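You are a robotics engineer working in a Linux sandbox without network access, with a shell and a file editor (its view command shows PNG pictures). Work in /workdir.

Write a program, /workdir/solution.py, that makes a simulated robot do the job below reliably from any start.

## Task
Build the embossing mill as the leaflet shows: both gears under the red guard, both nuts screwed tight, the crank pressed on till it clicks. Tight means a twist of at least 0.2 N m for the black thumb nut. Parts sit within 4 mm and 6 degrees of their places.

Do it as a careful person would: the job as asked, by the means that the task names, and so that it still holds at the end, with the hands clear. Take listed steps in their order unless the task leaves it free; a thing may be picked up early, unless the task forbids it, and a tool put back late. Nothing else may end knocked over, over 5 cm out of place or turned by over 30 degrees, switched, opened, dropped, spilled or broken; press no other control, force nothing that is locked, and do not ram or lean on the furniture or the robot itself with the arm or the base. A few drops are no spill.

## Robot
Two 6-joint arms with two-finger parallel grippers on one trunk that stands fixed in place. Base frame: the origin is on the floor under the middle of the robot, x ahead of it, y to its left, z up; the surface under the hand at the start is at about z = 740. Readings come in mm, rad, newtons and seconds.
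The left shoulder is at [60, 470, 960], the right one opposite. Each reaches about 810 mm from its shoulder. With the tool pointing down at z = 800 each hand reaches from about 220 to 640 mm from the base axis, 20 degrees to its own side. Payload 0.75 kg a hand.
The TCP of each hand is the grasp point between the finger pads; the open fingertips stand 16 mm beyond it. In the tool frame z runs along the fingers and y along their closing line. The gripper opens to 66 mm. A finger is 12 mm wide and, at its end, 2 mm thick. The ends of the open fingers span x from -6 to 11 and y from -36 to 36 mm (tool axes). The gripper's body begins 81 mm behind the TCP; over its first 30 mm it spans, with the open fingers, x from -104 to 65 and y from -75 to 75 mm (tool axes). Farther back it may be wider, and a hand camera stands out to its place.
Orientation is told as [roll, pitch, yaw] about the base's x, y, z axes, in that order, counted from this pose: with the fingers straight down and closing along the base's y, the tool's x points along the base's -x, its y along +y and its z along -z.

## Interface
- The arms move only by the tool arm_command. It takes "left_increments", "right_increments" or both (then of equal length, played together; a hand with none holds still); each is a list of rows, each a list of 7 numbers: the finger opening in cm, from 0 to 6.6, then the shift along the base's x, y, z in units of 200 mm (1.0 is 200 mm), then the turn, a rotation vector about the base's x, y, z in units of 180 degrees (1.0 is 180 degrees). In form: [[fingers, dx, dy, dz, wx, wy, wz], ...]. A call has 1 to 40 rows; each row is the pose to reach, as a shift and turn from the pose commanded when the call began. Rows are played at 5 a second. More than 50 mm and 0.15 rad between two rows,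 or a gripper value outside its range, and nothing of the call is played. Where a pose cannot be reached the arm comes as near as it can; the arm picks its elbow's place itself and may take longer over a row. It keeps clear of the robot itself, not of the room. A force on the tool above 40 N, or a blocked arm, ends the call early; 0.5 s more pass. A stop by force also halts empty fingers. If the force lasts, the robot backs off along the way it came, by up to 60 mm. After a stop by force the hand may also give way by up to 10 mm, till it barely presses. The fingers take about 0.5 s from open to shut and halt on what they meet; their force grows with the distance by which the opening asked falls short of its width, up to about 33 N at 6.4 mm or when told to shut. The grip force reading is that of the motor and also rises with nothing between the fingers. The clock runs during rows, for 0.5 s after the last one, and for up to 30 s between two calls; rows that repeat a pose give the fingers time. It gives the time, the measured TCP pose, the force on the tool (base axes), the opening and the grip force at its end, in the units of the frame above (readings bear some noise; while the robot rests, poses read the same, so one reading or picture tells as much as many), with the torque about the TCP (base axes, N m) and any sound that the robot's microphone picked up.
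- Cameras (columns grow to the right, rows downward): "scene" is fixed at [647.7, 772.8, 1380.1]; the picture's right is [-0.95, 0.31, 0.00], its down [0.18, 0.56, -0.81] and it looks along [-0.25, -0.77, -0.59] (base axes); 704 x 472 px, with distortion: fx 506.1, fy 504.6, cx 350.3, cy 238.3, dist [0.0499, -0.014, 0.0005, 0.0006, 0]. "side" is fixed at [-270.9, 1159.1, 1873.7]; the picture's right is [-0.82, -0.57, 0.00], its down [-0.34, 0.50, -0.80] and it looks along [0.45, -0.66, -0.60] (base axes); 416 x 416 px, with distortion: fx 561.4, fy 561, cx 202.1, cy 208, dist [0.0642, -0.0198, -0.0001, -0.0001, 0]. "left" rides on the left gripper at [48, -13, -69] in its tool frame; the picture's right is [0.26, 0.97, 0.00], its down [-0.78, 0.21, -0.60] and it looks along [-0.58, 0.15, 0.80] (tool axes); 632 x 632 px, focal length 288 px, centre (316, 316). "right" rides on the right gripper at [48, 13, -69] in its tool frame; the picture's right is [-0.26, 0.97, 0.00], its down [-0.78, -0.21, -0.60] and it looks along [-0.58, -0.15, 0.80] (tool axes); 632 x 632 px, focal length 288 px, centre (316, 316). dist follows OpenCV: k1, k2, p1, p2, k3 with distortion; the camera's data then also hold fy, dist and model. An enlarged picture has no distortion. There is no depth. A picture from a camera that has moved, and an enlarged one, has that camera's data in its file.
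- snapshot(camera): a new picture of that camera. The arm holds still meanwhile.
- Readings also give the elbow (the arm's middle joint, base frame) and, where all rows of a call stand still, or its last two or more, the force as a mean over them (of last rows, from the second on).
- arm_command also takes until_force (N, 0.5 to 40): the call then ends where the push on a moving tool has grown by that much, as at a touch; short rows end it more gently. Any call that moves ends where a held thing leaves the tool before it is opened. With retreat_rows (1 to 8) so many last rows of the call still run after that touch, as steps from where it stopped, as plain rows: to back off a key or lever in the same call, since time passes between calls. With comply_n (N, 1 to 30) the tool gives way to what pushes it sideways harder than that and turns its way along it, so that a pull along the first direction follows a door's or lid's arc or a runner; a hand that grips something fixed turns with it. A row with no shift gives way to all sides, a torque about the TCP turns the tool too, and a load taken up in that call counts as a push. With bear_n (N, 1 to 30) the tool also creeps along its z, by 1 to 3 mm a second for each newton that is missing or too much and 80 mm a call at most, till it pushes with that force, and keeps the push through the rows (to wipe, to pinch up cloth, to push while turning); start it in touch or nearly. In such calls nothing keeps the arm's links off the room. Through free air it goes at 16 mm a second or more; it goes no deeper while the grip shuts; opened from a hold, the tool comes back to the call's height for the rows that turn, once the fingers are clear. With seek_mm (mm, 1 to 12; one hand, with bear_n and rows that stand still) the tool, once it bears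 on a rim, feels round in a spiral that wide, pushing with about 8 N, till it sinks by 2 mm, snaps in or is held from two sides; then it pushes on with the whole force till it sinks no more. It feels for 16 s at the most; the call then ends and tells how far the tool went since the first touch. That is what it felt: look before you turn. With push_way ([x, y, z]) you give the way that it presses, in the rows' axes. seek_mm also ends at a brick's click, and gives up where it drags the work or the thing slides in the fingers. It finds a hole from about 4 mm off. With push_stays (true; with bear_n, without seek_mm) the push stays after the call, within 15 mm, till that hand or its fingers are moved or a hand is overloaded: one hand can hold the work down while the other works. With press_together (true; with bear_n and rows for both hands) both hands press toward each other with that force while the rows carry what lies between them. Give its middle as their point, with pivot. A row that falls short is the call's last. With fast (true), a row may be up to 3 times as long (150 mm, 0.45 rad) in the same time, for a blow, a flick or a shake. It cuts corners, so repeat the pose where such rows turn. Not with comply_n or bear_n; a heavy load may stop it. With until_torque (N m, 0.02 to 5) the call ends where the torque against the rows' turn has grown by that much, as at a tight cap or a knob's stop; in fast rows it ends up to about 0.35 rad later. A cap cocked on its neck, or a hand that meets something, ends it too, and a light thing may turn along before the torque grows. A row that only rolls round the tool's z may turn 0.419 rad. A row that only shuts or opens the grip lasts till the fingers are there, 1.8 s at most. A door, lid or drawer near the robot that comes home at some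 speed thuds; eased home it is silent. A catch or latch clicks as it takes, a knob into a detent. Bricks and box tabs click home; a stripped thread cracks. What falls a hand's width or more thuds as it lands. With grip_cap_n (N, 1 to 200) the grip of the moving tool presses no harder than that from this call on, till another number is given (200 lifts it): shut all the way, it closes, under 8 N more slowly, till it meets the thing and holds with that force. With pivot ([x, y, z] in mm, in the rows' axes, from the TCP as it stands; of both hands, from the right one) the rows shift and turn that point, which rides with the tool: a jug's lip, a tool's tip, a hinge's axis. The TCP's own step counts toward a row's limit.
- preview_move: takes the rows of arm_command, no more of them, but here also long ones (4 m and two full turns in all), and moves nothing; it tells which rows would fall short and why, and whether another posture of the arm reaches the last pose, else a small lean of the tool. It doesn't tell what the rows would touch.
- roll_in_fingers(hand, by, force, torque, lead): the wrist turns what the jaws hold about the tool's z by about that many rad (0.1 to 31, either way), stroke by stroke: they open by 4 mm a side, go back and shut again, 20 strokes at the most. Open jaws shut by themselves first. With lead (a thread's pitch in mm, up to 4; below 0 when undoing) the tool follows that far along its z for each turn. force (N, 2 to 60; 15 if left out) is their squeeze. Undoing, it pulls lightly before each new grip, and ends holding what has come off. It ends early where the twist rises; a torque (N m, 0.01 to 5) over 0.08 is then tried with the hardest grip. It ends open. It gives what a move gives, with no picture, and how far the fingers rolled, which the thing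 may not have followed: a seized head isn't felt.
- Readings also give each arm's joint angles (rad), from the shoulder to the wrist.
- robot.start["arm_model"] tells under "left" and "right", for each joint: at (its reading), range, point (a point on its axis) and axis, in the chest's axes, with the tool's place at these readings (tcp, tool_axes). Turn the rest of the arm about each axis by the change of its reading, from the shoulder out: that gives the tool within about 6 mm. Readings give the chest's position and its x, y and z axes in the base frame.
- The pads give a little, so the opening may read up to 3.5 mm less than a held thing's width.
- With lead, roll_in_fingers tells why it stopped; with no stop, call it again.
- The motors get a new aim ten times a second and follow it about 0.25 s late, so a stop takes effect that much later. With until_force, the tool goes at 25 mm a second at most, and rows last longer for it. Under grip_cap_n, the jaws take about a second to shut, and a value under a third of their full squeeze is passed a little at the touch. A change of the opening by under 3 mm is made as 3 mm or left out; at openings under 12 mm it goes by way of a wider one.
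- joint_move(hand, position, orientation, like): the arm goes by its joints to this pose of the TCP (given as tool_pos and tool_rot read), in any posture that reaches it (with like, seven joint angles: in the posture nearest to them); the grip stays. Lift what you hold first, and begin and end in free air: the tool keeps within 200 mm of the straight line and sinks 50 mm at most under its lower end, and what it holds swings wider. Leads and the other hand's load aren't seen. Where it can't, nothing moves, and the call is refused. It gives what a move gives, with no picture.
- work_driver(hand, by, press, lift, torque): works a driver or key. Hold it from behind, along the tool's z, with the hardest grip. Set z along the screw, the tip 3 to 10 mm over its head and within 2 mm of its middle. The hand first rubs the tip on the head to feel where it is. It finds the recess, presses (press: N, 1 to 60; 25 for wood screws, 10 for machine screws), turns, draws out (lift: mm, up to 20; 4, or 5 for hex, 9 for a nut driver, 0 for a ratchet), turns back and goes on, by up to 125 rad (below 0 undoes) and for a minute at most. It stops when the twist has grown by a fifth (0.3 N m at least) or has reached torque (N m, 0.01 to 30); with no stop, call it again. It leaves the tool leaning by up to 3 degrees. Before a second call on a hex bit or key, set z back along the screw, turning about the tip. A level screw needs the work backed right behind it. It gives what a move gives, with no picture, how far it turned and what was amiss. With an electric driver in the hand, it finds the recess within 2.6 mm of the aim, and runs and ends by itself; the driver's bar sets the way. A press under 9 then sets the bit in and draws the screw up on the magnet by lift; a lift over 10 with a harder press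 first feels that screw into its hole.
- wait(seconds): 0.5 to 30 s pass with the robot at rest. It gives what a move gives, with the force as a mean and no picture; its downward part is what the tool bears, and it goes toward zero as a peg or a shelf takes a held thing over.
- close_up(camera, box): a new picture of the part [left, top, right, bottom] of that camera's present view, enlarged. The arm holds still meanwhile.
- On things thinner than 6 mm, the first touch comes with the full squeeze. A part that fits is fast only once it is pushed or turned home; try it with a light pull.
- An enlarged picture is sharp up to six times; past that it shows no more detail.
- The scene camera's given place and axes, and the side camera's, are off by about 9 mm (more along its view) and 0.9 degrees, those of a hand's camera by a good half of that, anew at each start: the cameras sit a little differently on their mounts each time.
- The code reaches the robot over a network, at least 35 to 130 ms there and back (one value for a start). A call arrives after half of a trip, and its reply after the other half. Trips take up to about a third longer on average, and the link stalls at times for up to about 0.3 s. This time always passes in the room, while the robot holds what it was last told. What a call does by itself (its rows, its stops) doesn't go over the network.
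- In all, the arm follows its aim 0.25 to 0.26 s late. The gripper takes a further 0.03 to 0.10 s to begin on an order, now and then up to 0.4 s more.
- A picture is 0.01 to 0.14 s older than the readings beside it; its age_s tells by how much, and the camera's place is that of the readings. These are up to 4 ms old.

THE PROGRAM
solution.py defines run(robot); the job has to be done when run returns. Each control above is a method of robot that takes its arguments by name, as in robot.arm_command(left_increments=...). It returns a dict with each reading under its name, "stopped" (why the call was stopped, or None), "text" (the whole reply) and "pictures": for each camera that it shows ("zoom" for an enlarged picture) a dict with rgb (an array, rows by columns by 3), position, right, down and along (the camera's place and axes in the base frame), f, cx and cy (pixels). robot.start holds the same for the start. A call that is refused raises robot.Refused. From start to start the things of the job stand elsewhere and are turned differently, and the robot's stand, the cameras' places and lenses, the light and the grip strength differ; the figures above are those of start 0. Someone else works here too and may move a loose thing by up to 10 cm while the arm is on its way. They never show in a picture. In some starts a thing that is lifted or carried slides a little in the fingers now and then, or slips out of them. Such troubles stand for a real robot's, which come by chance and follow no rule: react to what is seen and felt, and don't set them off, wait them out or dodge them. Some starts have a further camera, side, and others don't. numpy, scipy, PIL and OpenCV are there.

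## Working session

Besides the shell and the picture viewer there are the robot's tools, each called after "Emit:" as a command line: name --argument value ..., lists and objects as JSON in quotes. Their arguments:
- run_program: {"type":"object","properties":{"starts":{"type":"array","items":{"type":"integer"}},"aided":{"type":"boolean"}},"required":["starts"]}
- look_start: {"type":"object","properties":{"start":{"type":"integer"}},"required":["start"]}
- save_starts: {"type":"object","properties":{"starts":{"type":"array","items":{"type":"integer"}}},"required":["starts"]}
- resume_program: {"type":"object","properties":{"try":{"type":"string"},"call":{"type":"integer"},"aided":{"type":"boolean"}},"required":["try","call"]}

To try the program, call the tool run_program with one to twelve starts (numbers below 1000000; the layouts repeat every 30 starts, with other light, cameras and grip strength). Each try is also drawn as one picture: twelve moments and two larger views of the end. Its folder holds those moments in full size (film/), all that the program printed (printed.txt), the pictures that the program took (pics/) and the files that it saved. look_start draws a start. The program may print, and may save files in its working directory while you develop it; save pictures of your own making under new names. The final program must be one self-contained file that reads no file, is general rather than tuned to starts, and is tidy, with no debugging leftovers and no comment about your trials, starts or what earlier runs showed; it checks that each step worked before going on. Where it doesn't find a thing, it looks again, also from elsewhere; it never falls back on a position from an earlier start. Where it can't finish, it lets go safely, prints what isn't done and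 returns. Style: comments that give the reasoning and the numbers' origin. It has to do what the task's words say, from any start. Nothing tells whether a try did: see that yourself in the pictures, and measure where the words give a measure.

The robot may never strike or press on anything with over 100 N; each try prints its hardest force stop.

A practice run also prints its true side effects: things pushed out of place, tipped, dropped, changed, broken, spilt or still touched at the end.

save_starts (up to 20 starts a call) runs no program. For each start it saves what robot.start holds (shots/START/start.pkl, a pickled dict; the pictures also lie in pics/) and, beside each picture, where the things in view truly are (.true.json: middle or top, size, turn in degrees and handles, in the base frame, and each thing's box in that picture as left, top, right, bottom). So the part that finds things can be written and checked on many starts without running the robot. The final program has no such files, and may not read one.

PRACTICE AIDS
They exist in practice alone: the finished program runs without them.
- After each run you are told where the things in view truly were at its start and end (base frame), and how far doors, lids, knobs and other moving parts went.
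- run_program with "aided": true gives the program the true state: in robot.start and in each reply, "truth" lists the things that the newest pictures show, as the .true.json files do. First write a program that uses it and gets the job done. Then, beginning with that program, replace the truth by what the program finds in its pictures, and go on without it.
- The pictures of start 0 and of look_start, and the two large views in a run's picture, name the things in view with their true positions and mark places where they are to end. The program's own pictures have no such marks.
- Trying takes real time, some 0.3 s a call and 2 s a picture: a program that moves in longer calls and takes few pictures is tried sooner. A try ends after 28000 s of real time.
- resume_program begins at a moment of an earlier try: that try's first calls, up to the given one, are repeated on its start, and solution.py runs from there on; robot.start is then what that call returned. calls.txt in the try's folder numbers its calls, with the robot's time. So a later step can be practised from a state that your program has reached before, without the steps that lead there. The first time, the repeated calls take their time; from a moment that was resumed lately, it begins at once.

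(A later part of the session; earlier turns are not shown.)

View /workdir/runs/029_start60/film.png

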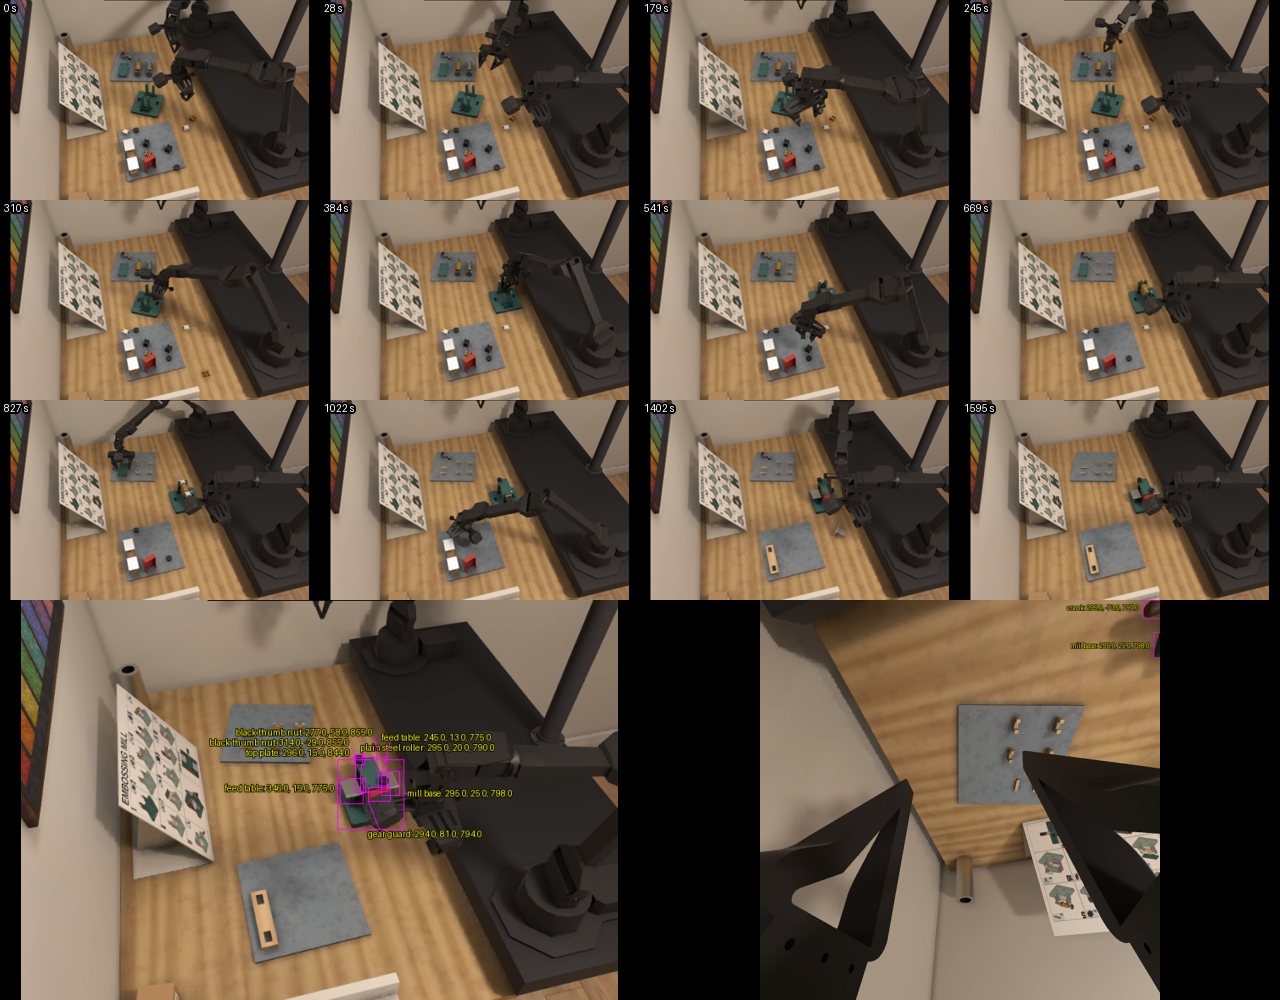

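```bash
cd /workdir; cat > dev/lg.sh <<'E'
#!/bin/bash
# short story of runs
for r in "$@"; do echo "== $r"; grep -E "SETBACK|SAID|EXC|NARROW|SURPRISE|^[0-9]+ FIT|CLEAR|END" $r/log.txt | sed -E 's/\(the readings are from after the stop\)//; s/; the commanded pose is now the measured one//; s/ +/ /g; s/SAID arm_command//; s/stopped in row [0-9]+ //' | grep -v "torque grew" | cut -c1-150 | awk '{k=$0; sub(/^[0-9]+ /,"",k); if(k==p){n++}else{if(n)print "   x" n+1; n=0; print}; p=k} END{if(n)print "   x" n+1}'; grep CHECKPOINT $r/log.txt | awk '{printf "%s:%s@%d ",$3,$1,$4} END{print "cpu",$6,"MB",$8}'; done
E
chmod +x dev/lg.sh; dev/lg.sh runs/029_*
```

```text
== runs/029_start60
6 SURPRISE 90.48 
145 CLEAR bronze 2.7 left [330.0 450.0 747.0] 
244  the left tool went since the first touch: [-2.4, 3.1, -1.3] 
255  the left tool went since the first touch: [-1.0, 1.5, -58.0] 
295 SETBACK there is no room for the fingers @fill>pick
339 FIT it does not show in the fingers 
340 SETBACK it does not show in the fingers @fill>fit>insert>lower>measure
372  the left tool went since the first touch: [1.9, 1.2, -28.9] | (left hand): it sank and bears again, or is held from two sides 
444 FIT it sticks on its way in 
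445 SETBACK it sticks on its way in @fill>fit>insert>lower
473  the left tool went since the first touch: [1.5, 2.0, -15.0] | (left hand): it sank and bears again, or is held from two sides 
506  the left tool went since the first touch: [-0.9, 1.2, -9.0] | (left hand): it sank and bears again, or is held from two sides 
539 SETBACK it is not where it was @fill>pick>check_place
824 NARROW 1.77 [20.0, 11.481015478528526] 
830 SURPRISE 627.53 
833 SURPRISE 514.97 
836 SURPRISE 1454.85 
839 FIT the base is not where it was 
840 SETBACK the base is not where it was @fill>fit>insert>tip_in>measure>check_base
841 NARROW 10.91 [7.076770782470703, 20.0] 
842  (left hand): the force on the tool passed its limit at 40 N 
842 SETBACK the arm was stopped on its way @take_stock>free_hand>set_aside>put_down>travel
843 NARROW 8.08 [8.74365520477295, 20.0] 
850 SETBACK it is not where it was @take_stock>free_hand>set_aside>put_down>check_place
898 SETBACK the base is not where it was @fill>fit>__init__>check_base
916 NARROW 3.01 [20.0, 12.075471045186188] 
922 SURPRISE 1136.42 
925 SURPRISE 993.08 
928 SURPRISE 91.51 
935 SURPRISE 50.1 
965 NARROW 2.06 [6.117077827453613, 20.0] 
990  heard: snap 
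994 NARROW 0.89 [18.520296096801758, 20.0] 
1023 END 1595.2 cpu 299 
surveyed:145@285 dragged:201@356 bronze:222@387 bronze:263@464 steel:291@498 spacer:318@537 spacer:380@626 brass:411@664 white:479@766 white:512@815 plate:535@846 nut:632@1013 nut:771@1225 guard:793@1257 table:816@1292 table:936@1488 crank:1000@1575 table:1022@1592 cpu 298 MB 344
== runs/029_start62
142 NARROW 0.46 [16.139291763305664, 13.0] 
159  (right hand): the force on the tool passed its limit at 40 N 
   x4
283 SETBACK it is not where it was @fill>pick>check_place
531  (left hand): the force on the tool passed its limit at 40 N 
731 SETBACK no grip reaches the part @fill>choose_step
   x14
1274 END 1696.7 cpu 339 
surveyed:104@162 dragged:233@324 bronze:255@360 bronze:277@389 steel:328@450 spacer:351@481 spacer:379@516 brass:406@552 white:431@584 white:453@608 plate:477@637 nut:569@783 nut:674@954 guard:710@1003 table:731@1030 cpu 146 MB 338
== runs/029_start63
105 CLEAR spacer 2.0 left [310.0 360.0 755.5] 
320  the left tool went since the first touch: [0.3, 2.4, -2.1] 
377  the left tool went since the first touch: [0.9, 1.1, -16.9] | (left hand): it sank and bears again, or is held from two sides 
442 FIT it sticks on its way in 
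443 SETBACK it sticks on its way in @fill>fit>insert>lower
451 SETBACK no grip reaches the part @fill>choose_step
   x13
552 END 777.8 cpu 165 
surveyed:105@182 dragged:204@315 bronze:227@347 bronze:251@377 steel:277@411 spacer:300@442 spacer:328@494 brass:351@525 white:383@576 white:413@613 cpu 152 MB 255
== runs/029_start70
113 CLEAR spacer 2.0 left [310.0 190.0 755.5] 
175  (right hand): the force on the tool passed its limit at 40 N 
318 SETBACK it is not where it was @fill>pick>check_place
513  (left hand): the force on the tool passed its limit at 40 N 
531 NARROW 3.19 [20.0, 15.264025094168527] 
541 NARROW 5.38 [11.04029914855957, 20.0] 
689 SETBACK the base is not where it was @fill>fit>__init__>check_base
732 SETBACK no grip reaches the part @fill>choose_step
   x14
1071 END 1559.8 cpu 231 
surveyed:113@166 dragged:213@298 bronze:234@327 bronze:262@365 steel:291@404 spacer:316@442 spacer:359@498 brass:383@531 white:407@562 white:428@589 plate:452@620 nut:531@766 nut:639@946 guard:661@982 table:732@1101 cpu 134 MB 300
```

```bash
cd /workdir; wc -l src/*.py; ls runs | tail -20; df -h . | tail -1; cat dev/lg.sh; cat dev/x_full.py
```

```text
   109 src/a_geometry.py
   156 src/b_shapes.py
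   101 src/c_models.py
   168 src/d_vision.py
   230 src/e_arm.py
   134 src/f_calibration.py
   169 src/g_kinds.py
   119 src/h_room.py
   162 src/i_planning.py
   104 src/j_seeing.py
    84 src/j_topview.py
    84 src/k_dragging.py
   155 src/k_survey.py
   299 src/l_hands.py
   148 src/m_fitting.py
   133 src/n_fastening.py
   349 src/o_job.py
  2704 total
026_start1
027_start11
027_start2
027_start3
028_start34
028_start36
028_start37
028_start38
028_start39
028_start40
028_start42
028_start43
028_start44
028_start46
028_start47
028_start49
029_start60
029_start62
029_start63
029_start70
/dev/vda        252G  4.5G   77G   6% /
#!/bin/bash
# short story of runs
for r in "$@"; do echo "== $r"; grep -E "SETBACK|SAID|EXC|NARROW|SURPRISE|^[0-9]+ FIT|CLEAR|END" $r/log.txt | sed -E 's/\(the readings are from after the stop\)//; s/; the commanded pose is now the measured one//; s/ +/ /g; s/SAID arm_command//; s/stopped in row [0-9]+ //' | grep -v "torque grew" | cut -c1-150 | awk '{k=$0; sub(/^[0-9]+ /,"",k); if(k==p){n++}else{if(n)print "   x" n+1; n=0; print}; p=k} END{if(n)print "   x" n+1}'; grep CHECKPOINT $r/log.txt | awk '{printf "%s:%s@%d ",$3,$1,$4} END{print "cpu",$6,"MB",$8}'; done
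import os,pickle,sys,time,json,traceback,resource
np.set_printoptions(suppress=True,linewidth=250,precision=1,floatmode='fixed')
START=int(os.getcwd().split('start')[-1].split('_')[0]); LOG=open('log.txt','w'); os.makedirs('fit',exist_ok=True)
class Counted:
    calls=0; clock=0
    def __init__(s,robot): s.r=robot; s.start=robot.start; s.Refused=robot.Refused
    def __getattr__(s,k):
        f=getattr(s.r,k)
        def g(**kw):
            Counted.calls+=1; r=f(**kw); Counted.clock=r.get('clock',Counted.clock)
            if k not in('snapshot','close_up'):
                t=said(r)
                if t: note('    SAID',k,t[:300])
            return r
        return g
NSHOW=[0]; SURVEYS={}
def note(*a,show=None,trace=False,survey=None):
    tag=''
    if show and show[2] is not None:
        view,shape,T=show; img=np.ascontiguousarray(view.rgb[:,:,::-1]); _,_,uv,n=outline(shape,T,view,view.fingers())
        for p,b in zip(uv,n):
            t=np.array([b[1],-b[0]])*2; cv2.line(img,tuple(np.round((p-t)*16).astype(int)),tuple(np.round((p+t)*16).astype(int)),(0,255,0),1,cv2.LINE_AA,4)
        NSHOW[0]+=1; tag=f'#{NSHOW[0]}'; cv2.imwrite(f'fit/{NSHOW[0]:03d}.jpg',img,[cv2.IMWRITE_JPEG_QUALITY,80])
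    if trace: tag=' @'+'>'.join(f.name for f in traceback.extract_tb(sys.exc_info()[2])[1:] if f.name!='<lambda>')
    if survey: tag=f'cpu {time.process_time():.0f}'
    print(f'{Counted.calls}',*[round(float(x),2) if isinstance(x,(float,np.floating)) else x for x in a],tag,file=LOG,flush=True)
def said(r): return ' | '.join(l for l in r['text'].split('\n') if l.strip() and not l.startswith(('left_','right_','chest','clock','left j','right j','stops so far'))).strip()
class Saver(pickle.Pickler):
    def persistent_id(s,o):
        if isinstance(o,Counted): return 'robot'
        if isinstance(o,Kind): return 'kind '+o.name
        if isinstance(o,Shape):
            for k,v in SHAPES.items():
                if v is o: return 'shape '+k
        if isinstance(o,type) and o.__name__ in globals() and globals()[o.__name__] is o: return 'class '+o.__name__
def checkpoint(job,name):
    Saver(open(f'ck_{Counted.calls}.pkl','wb')).dump(job); note('CHECKPOINT',name,Counted.clock,'cpu',round(time.process_time()),'MB',resource.getrusage(resource.RUSAGE_SELF).ru_maxrss//1024)
def restore(robot,path):
    class L(pickle.Unpickler):
        def persistent_load(s,p): return robot if p=='robot' else {'kind':KINDS,'shape':SHAPES,'class':globals()}[p.split()[0]][p.split()[1]]
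    Counted.calls=int(path.split('ck_')[1][:-4]); return L(open(path,'rb')).load()
_View=View.__init__; VLOG=open('views.txt','w')
def _logged(s,arm,data):
    _View(s,arm,data); print(json.dumps(dict(c=Counted.calls,arm=arm.name,q=list(s.q),gap=s.gap,f=s.f,centre=list(s.centre),errors=list(arm.errors),mount=arm.mount.tolist())),file=VLOG,flush=True)
View.__init__=_logged
_run=run
def run(robot):
    robot=Counted(robot)
    try:
        if robot.start.get('clock',1)==0:
            pickle.dump({k:v for k,v in robot.start.items()},open('start.pkl','wb')); _run(robot)
        else:
            path=json.load(open('/workdir/dev/resume.json'))[str(START)]; job=restore(robot,path)
            robot.start=pickle.load(open(os.path.dirname(path)+'/start.pkl','rb')); pickle.dump(robot.start,open('start.pkl','wb'))
            try:
                if job.busy: job.busy.rest()
                if not job.seats[0].thing: job.persist(job.slide_base,24); checkpoint(job,'dragged')
                job.assemble(); print('built')
            except Setback as e: print('Stopped',e)
            finally: job.leave()
    except Exception:
        note('EXC',traceback.format_exc()[-1200:]); print('EXC')
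    note('END',Counted.clock,'cpu',round(time.process_time()))
```

```bash
cd /workdir; cat src/a_geometry.py src/b_shapes.py src/c_models.py
```

```text
import itertools
import os

os.environ.setdefault('OPENBLAS_NUM_THREADS', '1')      # the matrices are small; more threads only wait

import cv2
import numpy as np
from scipy.spatial.transform import Rotation

cv2.setNumThreads(1)

# ----------------------------------------------------------------------------------------
# Poses. All lengths are mm, all angles rad. A pose is a 4 x 4 matrix; a small change of a
# pose is six numbers (shift, then turn about the pose's own origin) in the outer frame's axes.
# ----------------------------------------------------------------------------------------

DEG = np.pi / 180
TABLE_Z = 740.0
UP = np.array([0.0, 0.0, 1.0])


def rot_x(a):
    c, s = np.cos(a), np.sin(a)
    return np.array([[1, 0, 0], [0, c, -s], [0, s, c]])


def rot_y(a):
    c, s = np.cos(a), np.sin(a)
    return np.array([[c, 0, s], [0, 1, 0], [-s, 0, c]])


def rot_z(a):
    c, s = np.cos(a), np.sin(a)
    return np.array([[c, -s, 0], [s, c, 0], [0, 0, 1]])


def rot_exp(w):
    return cv2.Rodrigues(np.asarray(w, float))[0]


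def rot_log(R):
    return Rotation.from_matrix(R).as_rotvec()


def pose(p=(0, 0, 0), R=None):
    T = np.eye(4)
    T[:3, 3] = p
    if R is not None:
        T[:3, :3] = R
    return T


def inv(T):
    return pose(-T[:3, :3].T @ T[:3, 3], T[:3, :3].T)


def apply(T, P):
    return np.asarray(P, float) @ T[:3, :3].T + T[:3, 3]


def apply_each(poses, point):
    return poses[..., :3, :3] @ np.asarray(point, float) + poses[..., :3, 3]


def nudge(T, d):
    return pose(T[:3, 3] + d[:3], rot_exp(d[3:]) @ T[:3, :3])


def shifted(T, d):
    return pose(T[:3, 3] + d, T[:3, :3])


def change(A, B):
    """The six numbers that take pose A to pose B."""
    return np.r_[B[:3, 3] - A[:3, 3], rot_log(B[:3, :3] @ A[:3, :3].T)]


def norm(v):
    return float(np.linalg.norm(v))


def unit(v):
    v = np.asarray(v, float)
    return v / np.maximum(np.linalg.norm(v, axis=-1, keepdims=True), 1e-12)


def skew(v):
    return np.array([[0, -v[2], v[1]], [v[2], 0, -v[0]], [-v[1], v[0], 0]])


def wrap(a):
    return (a + np.pi) % (2 * np.pi) - np.pi


def spread(mm, deg):
    """Covariance of a pose from standard deviations (one number or one for each axis)."""
    return np.diag(np.r_[np.broadcast_to(mm, 3), np.broadcast_to(deg, 3) * DEG] ** 2)


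def carry(arm):
    """Maps a small change of one pose to that of a pose fixed to it, `arm` away."""
    A = np.eye(6)
    A[:3, 3:] = -skew(arm)
    return A


def turned(R):
    """Maps a small change of a pose into axes turned by R."""
    return np.kron(np.eye(2), R)
# ----------------------------------------------------------------------------------------
# Shapes. A thing is a union of convex solids less some convex cuts. The same shape gives the
# edges that are looked for in pictures, hides what lies behind it, and keeps the hands away.
# ----------------------------------------------------------------------------------------

class Solid:
    """The convex body between two matching polygons."""

    def __init__(self, first, second, edges=True):
        self.corners = np.vstack([first, second]).astype(float)
        self.edges = edges
        a, b = np.split(self.corners, 2)
        a2, b2 = np.roll(a, -1, 0), np.roll(b, -1, 0)
        normals = unit(np.vstack([np.cross(b2 - a, b - a2), np.cross(a, a2).sum(0), np.cross(b, b2).sum(0)]))
        middles = np.vstack([(a + a2 + b + b2) / 4, a.mean(0), b.mean(0)])
        self.normals = normals * np.sign(((middles - self.corners.mean(0)) * normals).sum(1))[:, None]
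        self.offsets = (self.corners @ self.normals.T).max(0)

    def edge_list(self):
        """(corner, corner, face, face) for each edge."""
        k = len(self.corners) // 2
        for i in range(k):
            j = (i + 1) % k
            yield from ((i, j, i, k), (k + i, k + j, i, k + 1), (j, k + j, i, j))


def prism(outline, axis, low, high, edges=True):
    """The outline, given in the two other axes in rising order, drawn out along `axis`."""
    outline = np.asarray(outline, float)
    return Solid(np.insert(outline, axis, low, 1), np.insert(outline, axis, high, 1), edges)


def box(x, y, z, edges=True):
    return prism([(x[0], y[0]), (x[1], y[0]), (x[1], y[1]), (x[0], y[1])], 2, *z, edges)


def circle(r, centre=(0, 0), sides=24, first=0.0, last=None):
    if last is None:
        a = np.arange(sides) * 2 * np.pi / sides
    else:
        a = np.linspace(first, last, sides + 1)
    return np.c_[np.cos(a), np.sin(a)] * r + centre


def cone(r_low, r_high, axis, low, high, centre=(0, 0), sides=24):
    return Solid(np.insert(circle(r_low, centre, sides), axis, low, 1),
                 np.insert(circle(r_high, centre, sides), axis, high, 1))


def rounded(x, y, r):
    corners = ((x[1] - r, y[1] - r), (x[0] + r, y[1] - r), (x[0] + r, y[0] + r), (x[1] - r, y[0] + r))
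    return np.vstack([circle(r, c, 4, i * np.pi / 2, (i + 1) * np.pi / 2) for i, c in enumerate(corners)])


class Shape:
    def __init__(self, solids, cuts=(), step=2.5):
        self.solids, self.cuts, self.step = list(solids), list(cuts), step
        bodies = self.solids + self.cuts
        self.normals = np.vstack([s.normals for s in bodies]).astype(np.float32)
        self.offsets = np.concatenate([s.offsets for s in bodies]).astype(np.float32)
        self.starts = np.cumsum([0] + [len(s.offsets) for s in bodies])[:-1]
        self.corners = np.vstack([s.corners for s in self.solids])
        self.low, self.high = self.corners.min(0), self.corners.max(0)
        self.middle = (self.low + self.high) / 2
        self.radius = np.linalg.norm(self.corners - self.middle, axis=1).max()
        self._sample_edges(bodies, step)
        self._sample_skin()

    def distance(self, P):
        """How far points lie outside the shape (below 0: inside); too small off its corners."""
        d = np.maximum.reduceat(self.normals @ P.T.astype(np.float32) - self.offsets[:, None], self.starts)
        n = len(self.solids)
        out = d[:n].min(0)
        return np.maximum(out, -d[n:].min(0)) if self.cuts else out

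    def hides(self, P, eye, grow=0.0):
        """Which of the points cannot be seen from `eye` for this shape, made `grow` thicker."""
        at = self.normals @ P.T.astype(np.float32) - self.offsets[:, None] - np.float32(grow)
        rate = self.normals @ (eye - P).T.astype(np.float32)
        rate[rate == 0] = 1e-9
        t = -at / rate
        enter = np.maximum.reduceat(np.where(rate < 0, t, 0), self.starts).clip(0, None)
        leave = np.minimum.reduceat(np.where(rate > 0, t, 1), self.starts).clip(None, 1)
        n = len(self.solids)
        hit = enter[:n] < leave[:n]
        for c in range(n, len(self.starts)):
            hit &= ~((enter[c] <= enter[:n] + 1e-3) & (leave[c] >= leave[:n] - 1e-3))
        return hit.any(0)

    def _sample_edges(self, bodies, step):
        ends, share, faces = [], [], []
        first = 0
        for body in bodies:
            owed = 0.5
            for i, j, f, g in body.edge_list() if body.edges else ():
                length = norm(body.corners[i] - body.corners[j]) / step
                n = int(length + owed) if length < 1 else round(length)
                owed = (length + owed) % 1 if length < 1 else owed
                for k in range(n):
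                    ends.append((first + i, first + j))
                    share.append((k + 0.5) / n)
                    faces.append((body.normals[f], body.normals[g]))
            first += len(body.corners)
        ends, share = np.array(ends, int).reshape(-1, 2), np.array(share)[:, None]
        faces = np.array(faces).reshape(-1, 2, 3)
        corners = np.vstack([s.corners for s in bodies])
        a, b = corners[ends[:, 0]], corners[ends[:, 1]]
        P, along = a + (b - a) * share, unit(b - a)
        # A small ring round each sample tells a real edge from a seam between two solids.
        angle = (np.arange(16) + 0.37) * np.pi / 8
        ring = (faces[:, 0, None] * np.cos(angle)[:, None]
                + np.cross(along, faces[:, 0])[:, None] * np.sin(angle)[:, None])
        free = np.array([self.distance(P + 0.3 * ring[:, k]) > 0 for k in range(16)]).T
        count = free.sum(1)
        smooth = (faces[:, 0] * faces[:, 1]).sum(1) > np.cos(32 * DEG)
        keep = np.where(smooth, count >= 8, (count >= 2) & (count <= 14) & (abs(count - 8) >= 2))
        self.points, self.along, self.faces = P[keep], along[keep], faces[keep]
        self.smooth, self.convex = smooth[keep], count[keep] > 8
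        self.outward = unit((ring * free[..., None]).sum(1))[keep]
        self.ends, self.share = ends[keep], share[keep]

    def _sample_skin(self):
        """Points on the surface, about 5 mm apart, for tests of clearance."""
        P = [self.corners]
        for body in self.solids:
            a, b = np.split(body.corners, 2)
            k = len(a)
            for i in range(k):
                j = (i + 1) % k
                quads = [(a[i], a[j], b[i], b[j])] + [(e[i], e[j], e.mean(0), e.mean(0)) for e in (a, b)]
                for p, q, r, s in quads:
                    u = np.linspace(0, 1, int(max(norm(q - p), norm(s - r)) / 4) + 2)[:, None, None]
                    v = np.linspace(0, 1, int(max(norm(r - p), norm(s - q)) / 4) + 2)[None, :, None]
                    P.append(((p + (q - p) * u) * (1 - v) + (r + (s - r) * u) * v).reshape(-1, 3))
        P = np.vstack(P)
        P = P[np.sort(np.unique(np.floor(P / 5 + 0.13), axis=0, return_index=True)[1])]
        self.skin = P[np.abs(self.distance(P)) < 0.3]

    def visible_edges(self, eye):
        """Indices of the edge samples that show from `eye` (in the shape's own frame)."""
        facing = np.einsum('nkd,nd->nk', self.faces, eye - self.points) > 0
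        index = np.flatnonzero(np.where(self.smooth, facing[:, 0] != facing[:, 1], True))
        return index[~self.hides(self.points[index] + 0.25 * self.outward[index], eye)]


class Wire:
    """Straight edges alone, all of them in view."""

    def __init__(self, segments, step=1.5):
        points = [np.linspace(a, b, int(norm(np.subtract(a, b)) / step) + 2)[1:-1] for a, b in segments]
        self.points = np.vstack(points)
        self.along = np.vstack([[unit(p[-1] - p[0])] * len(p) for p in points])
        self.middle, self.radius = np.zeros(3), np.linalg.norm(self.points, axis=1).max()

    def visible_edges(self, eye):
        return np.arange(len(self.points))
# ----------------------------------------------------------------------------------------
# The kit and the hand. All sizes are measured from close-up pictures, to about 0.2 mm.
# The mill's frame has its origin on the table midway between the posts, x along the rollers
# toward the crank and z up. Each part's frame has the mill's axes when the part is in place.
# ----------------------------------------------------------------------------------------

POST_X, POST_TOP, SLOT_FLOOR = 44.0, 99.3, 35.4
DECK_Z, SOCKET_FLOOR = 16.7, 5.3
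STUD_Y, STUD_TOP, PIN_TOP = 18.0, 115.8, 106.5


def base_shape():
    solids = [prism(rounded((-84, 64), (-72, 72), 8.3), 2, 0, DECK_Z)]
    cuts = [box((-76.1, -56.6), (-25.2, 25.2), (SOCKET_FLOOR, DECK_Z))]
    for s in (1, -1):
        x = sorted((s * 37.3, s * 50.7))
        solids.append(prism([(-33.4, DECK_Z), (33.4, DECK_Z), (23.9, SLOT_FLOOR), (-23.9, SLOT_FLOOR)], 0, *x))
        cuts.append(box((-12, 12), sorted((s * 42.9, s * 57.0)), (SOCKET_FLOOR, DECK_Z)))
        for t in (1, -1):
            post = [(11.5, SLOT_FLOOR), (23.9, SLOT_FLOOR), (23.9, 98), (22.9, POST_TOP), (12.5, POST_TOP), (11.5, 98)]
            solids.append(prism(np.multiply(post, (t, 1)), 0, *x))
            top, centre = STUD_TOP if s == t else PIN_TOP, (s * POST_X, t * STUD_Y)
            solids += [cone(2.9, 2.9, 2, POST_TOP, top - 1.8, centre, 12), cone(2.9, 2, 2, top - 1.8, top, centre, 12)]
    return Shape(solids, cuts, 3.0)


def bearing_shape(height, grooves):
    z = (-height / 2, height / 2)
    solids = [box((-7.55, 7.55), (-11, 11), z)] + [box(x, (-15, 15), z) for x in ((-10.4, -7.55), (7.55, 10.4))]
    cuts = [prism(circle(6.2, (0, 0), 10, 0, -s * np.pi) + (0, s * z[1]), 0, -10.4, 10.4) for s in grooves]
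    return Shape(solids, cuts, 1.4)


def roller_shape(end):
    """The gear's teeth show no steady edge, so it only takes up room."""
    return Shape([cone(15, 15, 0, -30.2, 30.2, sides=32), cone(14.2, 15, 0, -31, -30.2, sides=32),
                  cone(15, 14.2, 0, 30.2, 31, sides=32), cone(6, 6, 0, -59, -31), cone(6, 6, 0, 31, end),
                  prism(circle(16.6), 0, -67, -59, edges=False)], (), 2.0)


def crank_shape():
    """The origin is the bore's mouth; the arm points along -z."""
    knob = (0, -48.5)
    arm = np.vstack([circle(10, (0, 0), 8, 0, np.pi), circle(7.2, knob, 8, np.pi, 2 * np.pi)])
    return Shape([cone(10, 10, 0, 0, 17.7), prism(arm, 0, 17.7, 23.6), cone(6, 10, 0, 23.6, 29, knob),
                  cone(10, 10, 0, 29, 56.5, knob), cone(10, 6, 0, 56.5, 62, knob)], [cone(6.2, 6.2, 0, 0, 12)], 2.0)


SHAPES = {
    'base': base_shape(),
    'bronze': bearing_shape(14, [1]),
    'spacer': bearing_shape(31, [1, -1]),
    'white': bearing_shape(18, [-1]),
    'steel': roller_shape(55),
    'brass': roller_shape(73),
    'plate': Shape([prism(rounded((-54, 54), (-25, 25), 3), 2, -4, 4)],
                   [cone(3.55, 3.55, 2, -4, 4, (s * POST_X, t * STUD_Y), 16) for s in (1, -1) for t in (1, -1)], 2.0),
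    'nut': Shape([cone(12.7, 12.7, 2, -3.2, 6, sides=32), cone(12.7, 12, 2, 6, 7, sides=32),
                  cone(9, 9, 2, -7, -3.2)], [cone(3, 3, 2, -7, 3, sides=12)], 1.2),
    'guard': Shape([box((-9.4, 9.4), (-25, 25), (0, 99))], [box((-6.4, 9.4), (-22.1, 22.1), (0, 96.2))], 2.5),
    'table': Shape([box((-29, 29), (-22, 22), (52.8, 60)), box((-11.6, 11.6), (-6.75, 6.75), (0, 52.8))], (), 2.0),
    'crank': crank_shape(),
}

TIP_Z, TIP_X = 16.5, 2.9        # the middle of the fingertips in the tool frame
FULL_GAP = 66.0


def finger_inside(z):
    """The inner faces part toward the hand, so a flat-sided thing is pinched by the tips."""
    return 0.103 * (TIP_Z - z)


def finger_shape(side):
    def section(x_low, x_high, y_out, z):
        y_in = finger_inside(z)
        return [(x_low, side * y_in, z), (x_high, side * y_in, z), (x_high, side * y_out, z), (x_low, side * y_out, z)]

    sections = [section(-2, 7.8, 1.2, TIP_Z), section(-20.5, 17.7, 25.5, -35), section(-25, 28, 28, -47),
                section(-26, 32, 28, -58), section(-21, 27, 28, -81)]
    return Shape([Solid(a, b) for a, b in zip(sections, sections[1:])], (), 4.0)


def finger_edges():
    """The straight edges of the open fingers' inner faces, their windows and their backs."""
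    segments = []
    for side in (1, -1):
        def at(x, z, back=0.0):
            return x, side * (FULL_GAP / 2 + 0.05 + 0.014 * x + finger_inside(z) + back), z

        front, rear, window = at(7.84, TIP_Z), at(-2.03, TIP_Z), at(1.44, -1.06)
        segments += [(front, rear), (rear, at(-24.36, -46)), (front, at(16.71, -30)),
                     (at(7.84, TIP_Z, 1.11), at(16.71, -30, 18.25)), (window, at(-16.75, -52)), (window, at(9.09, -40))]
    return Wire(segments)


FINGERS = {side: finger_shape(side) for side in (1, -1)}
FINGER_EDGES = finger_edges()
# The rail, the motor and wrist, the block on the far side, and the hand camera on its stalk.
PALM = Shape([box((-24, 30), (-75, 75), (-104, -80)), box((-32, 30), (-32, 32), (-222, -104)),
              box((-105, -32), (-24, 24), (-140, -96)), box((30, 66), (-26, 26), (-94, -66))], (), 6.0)
```

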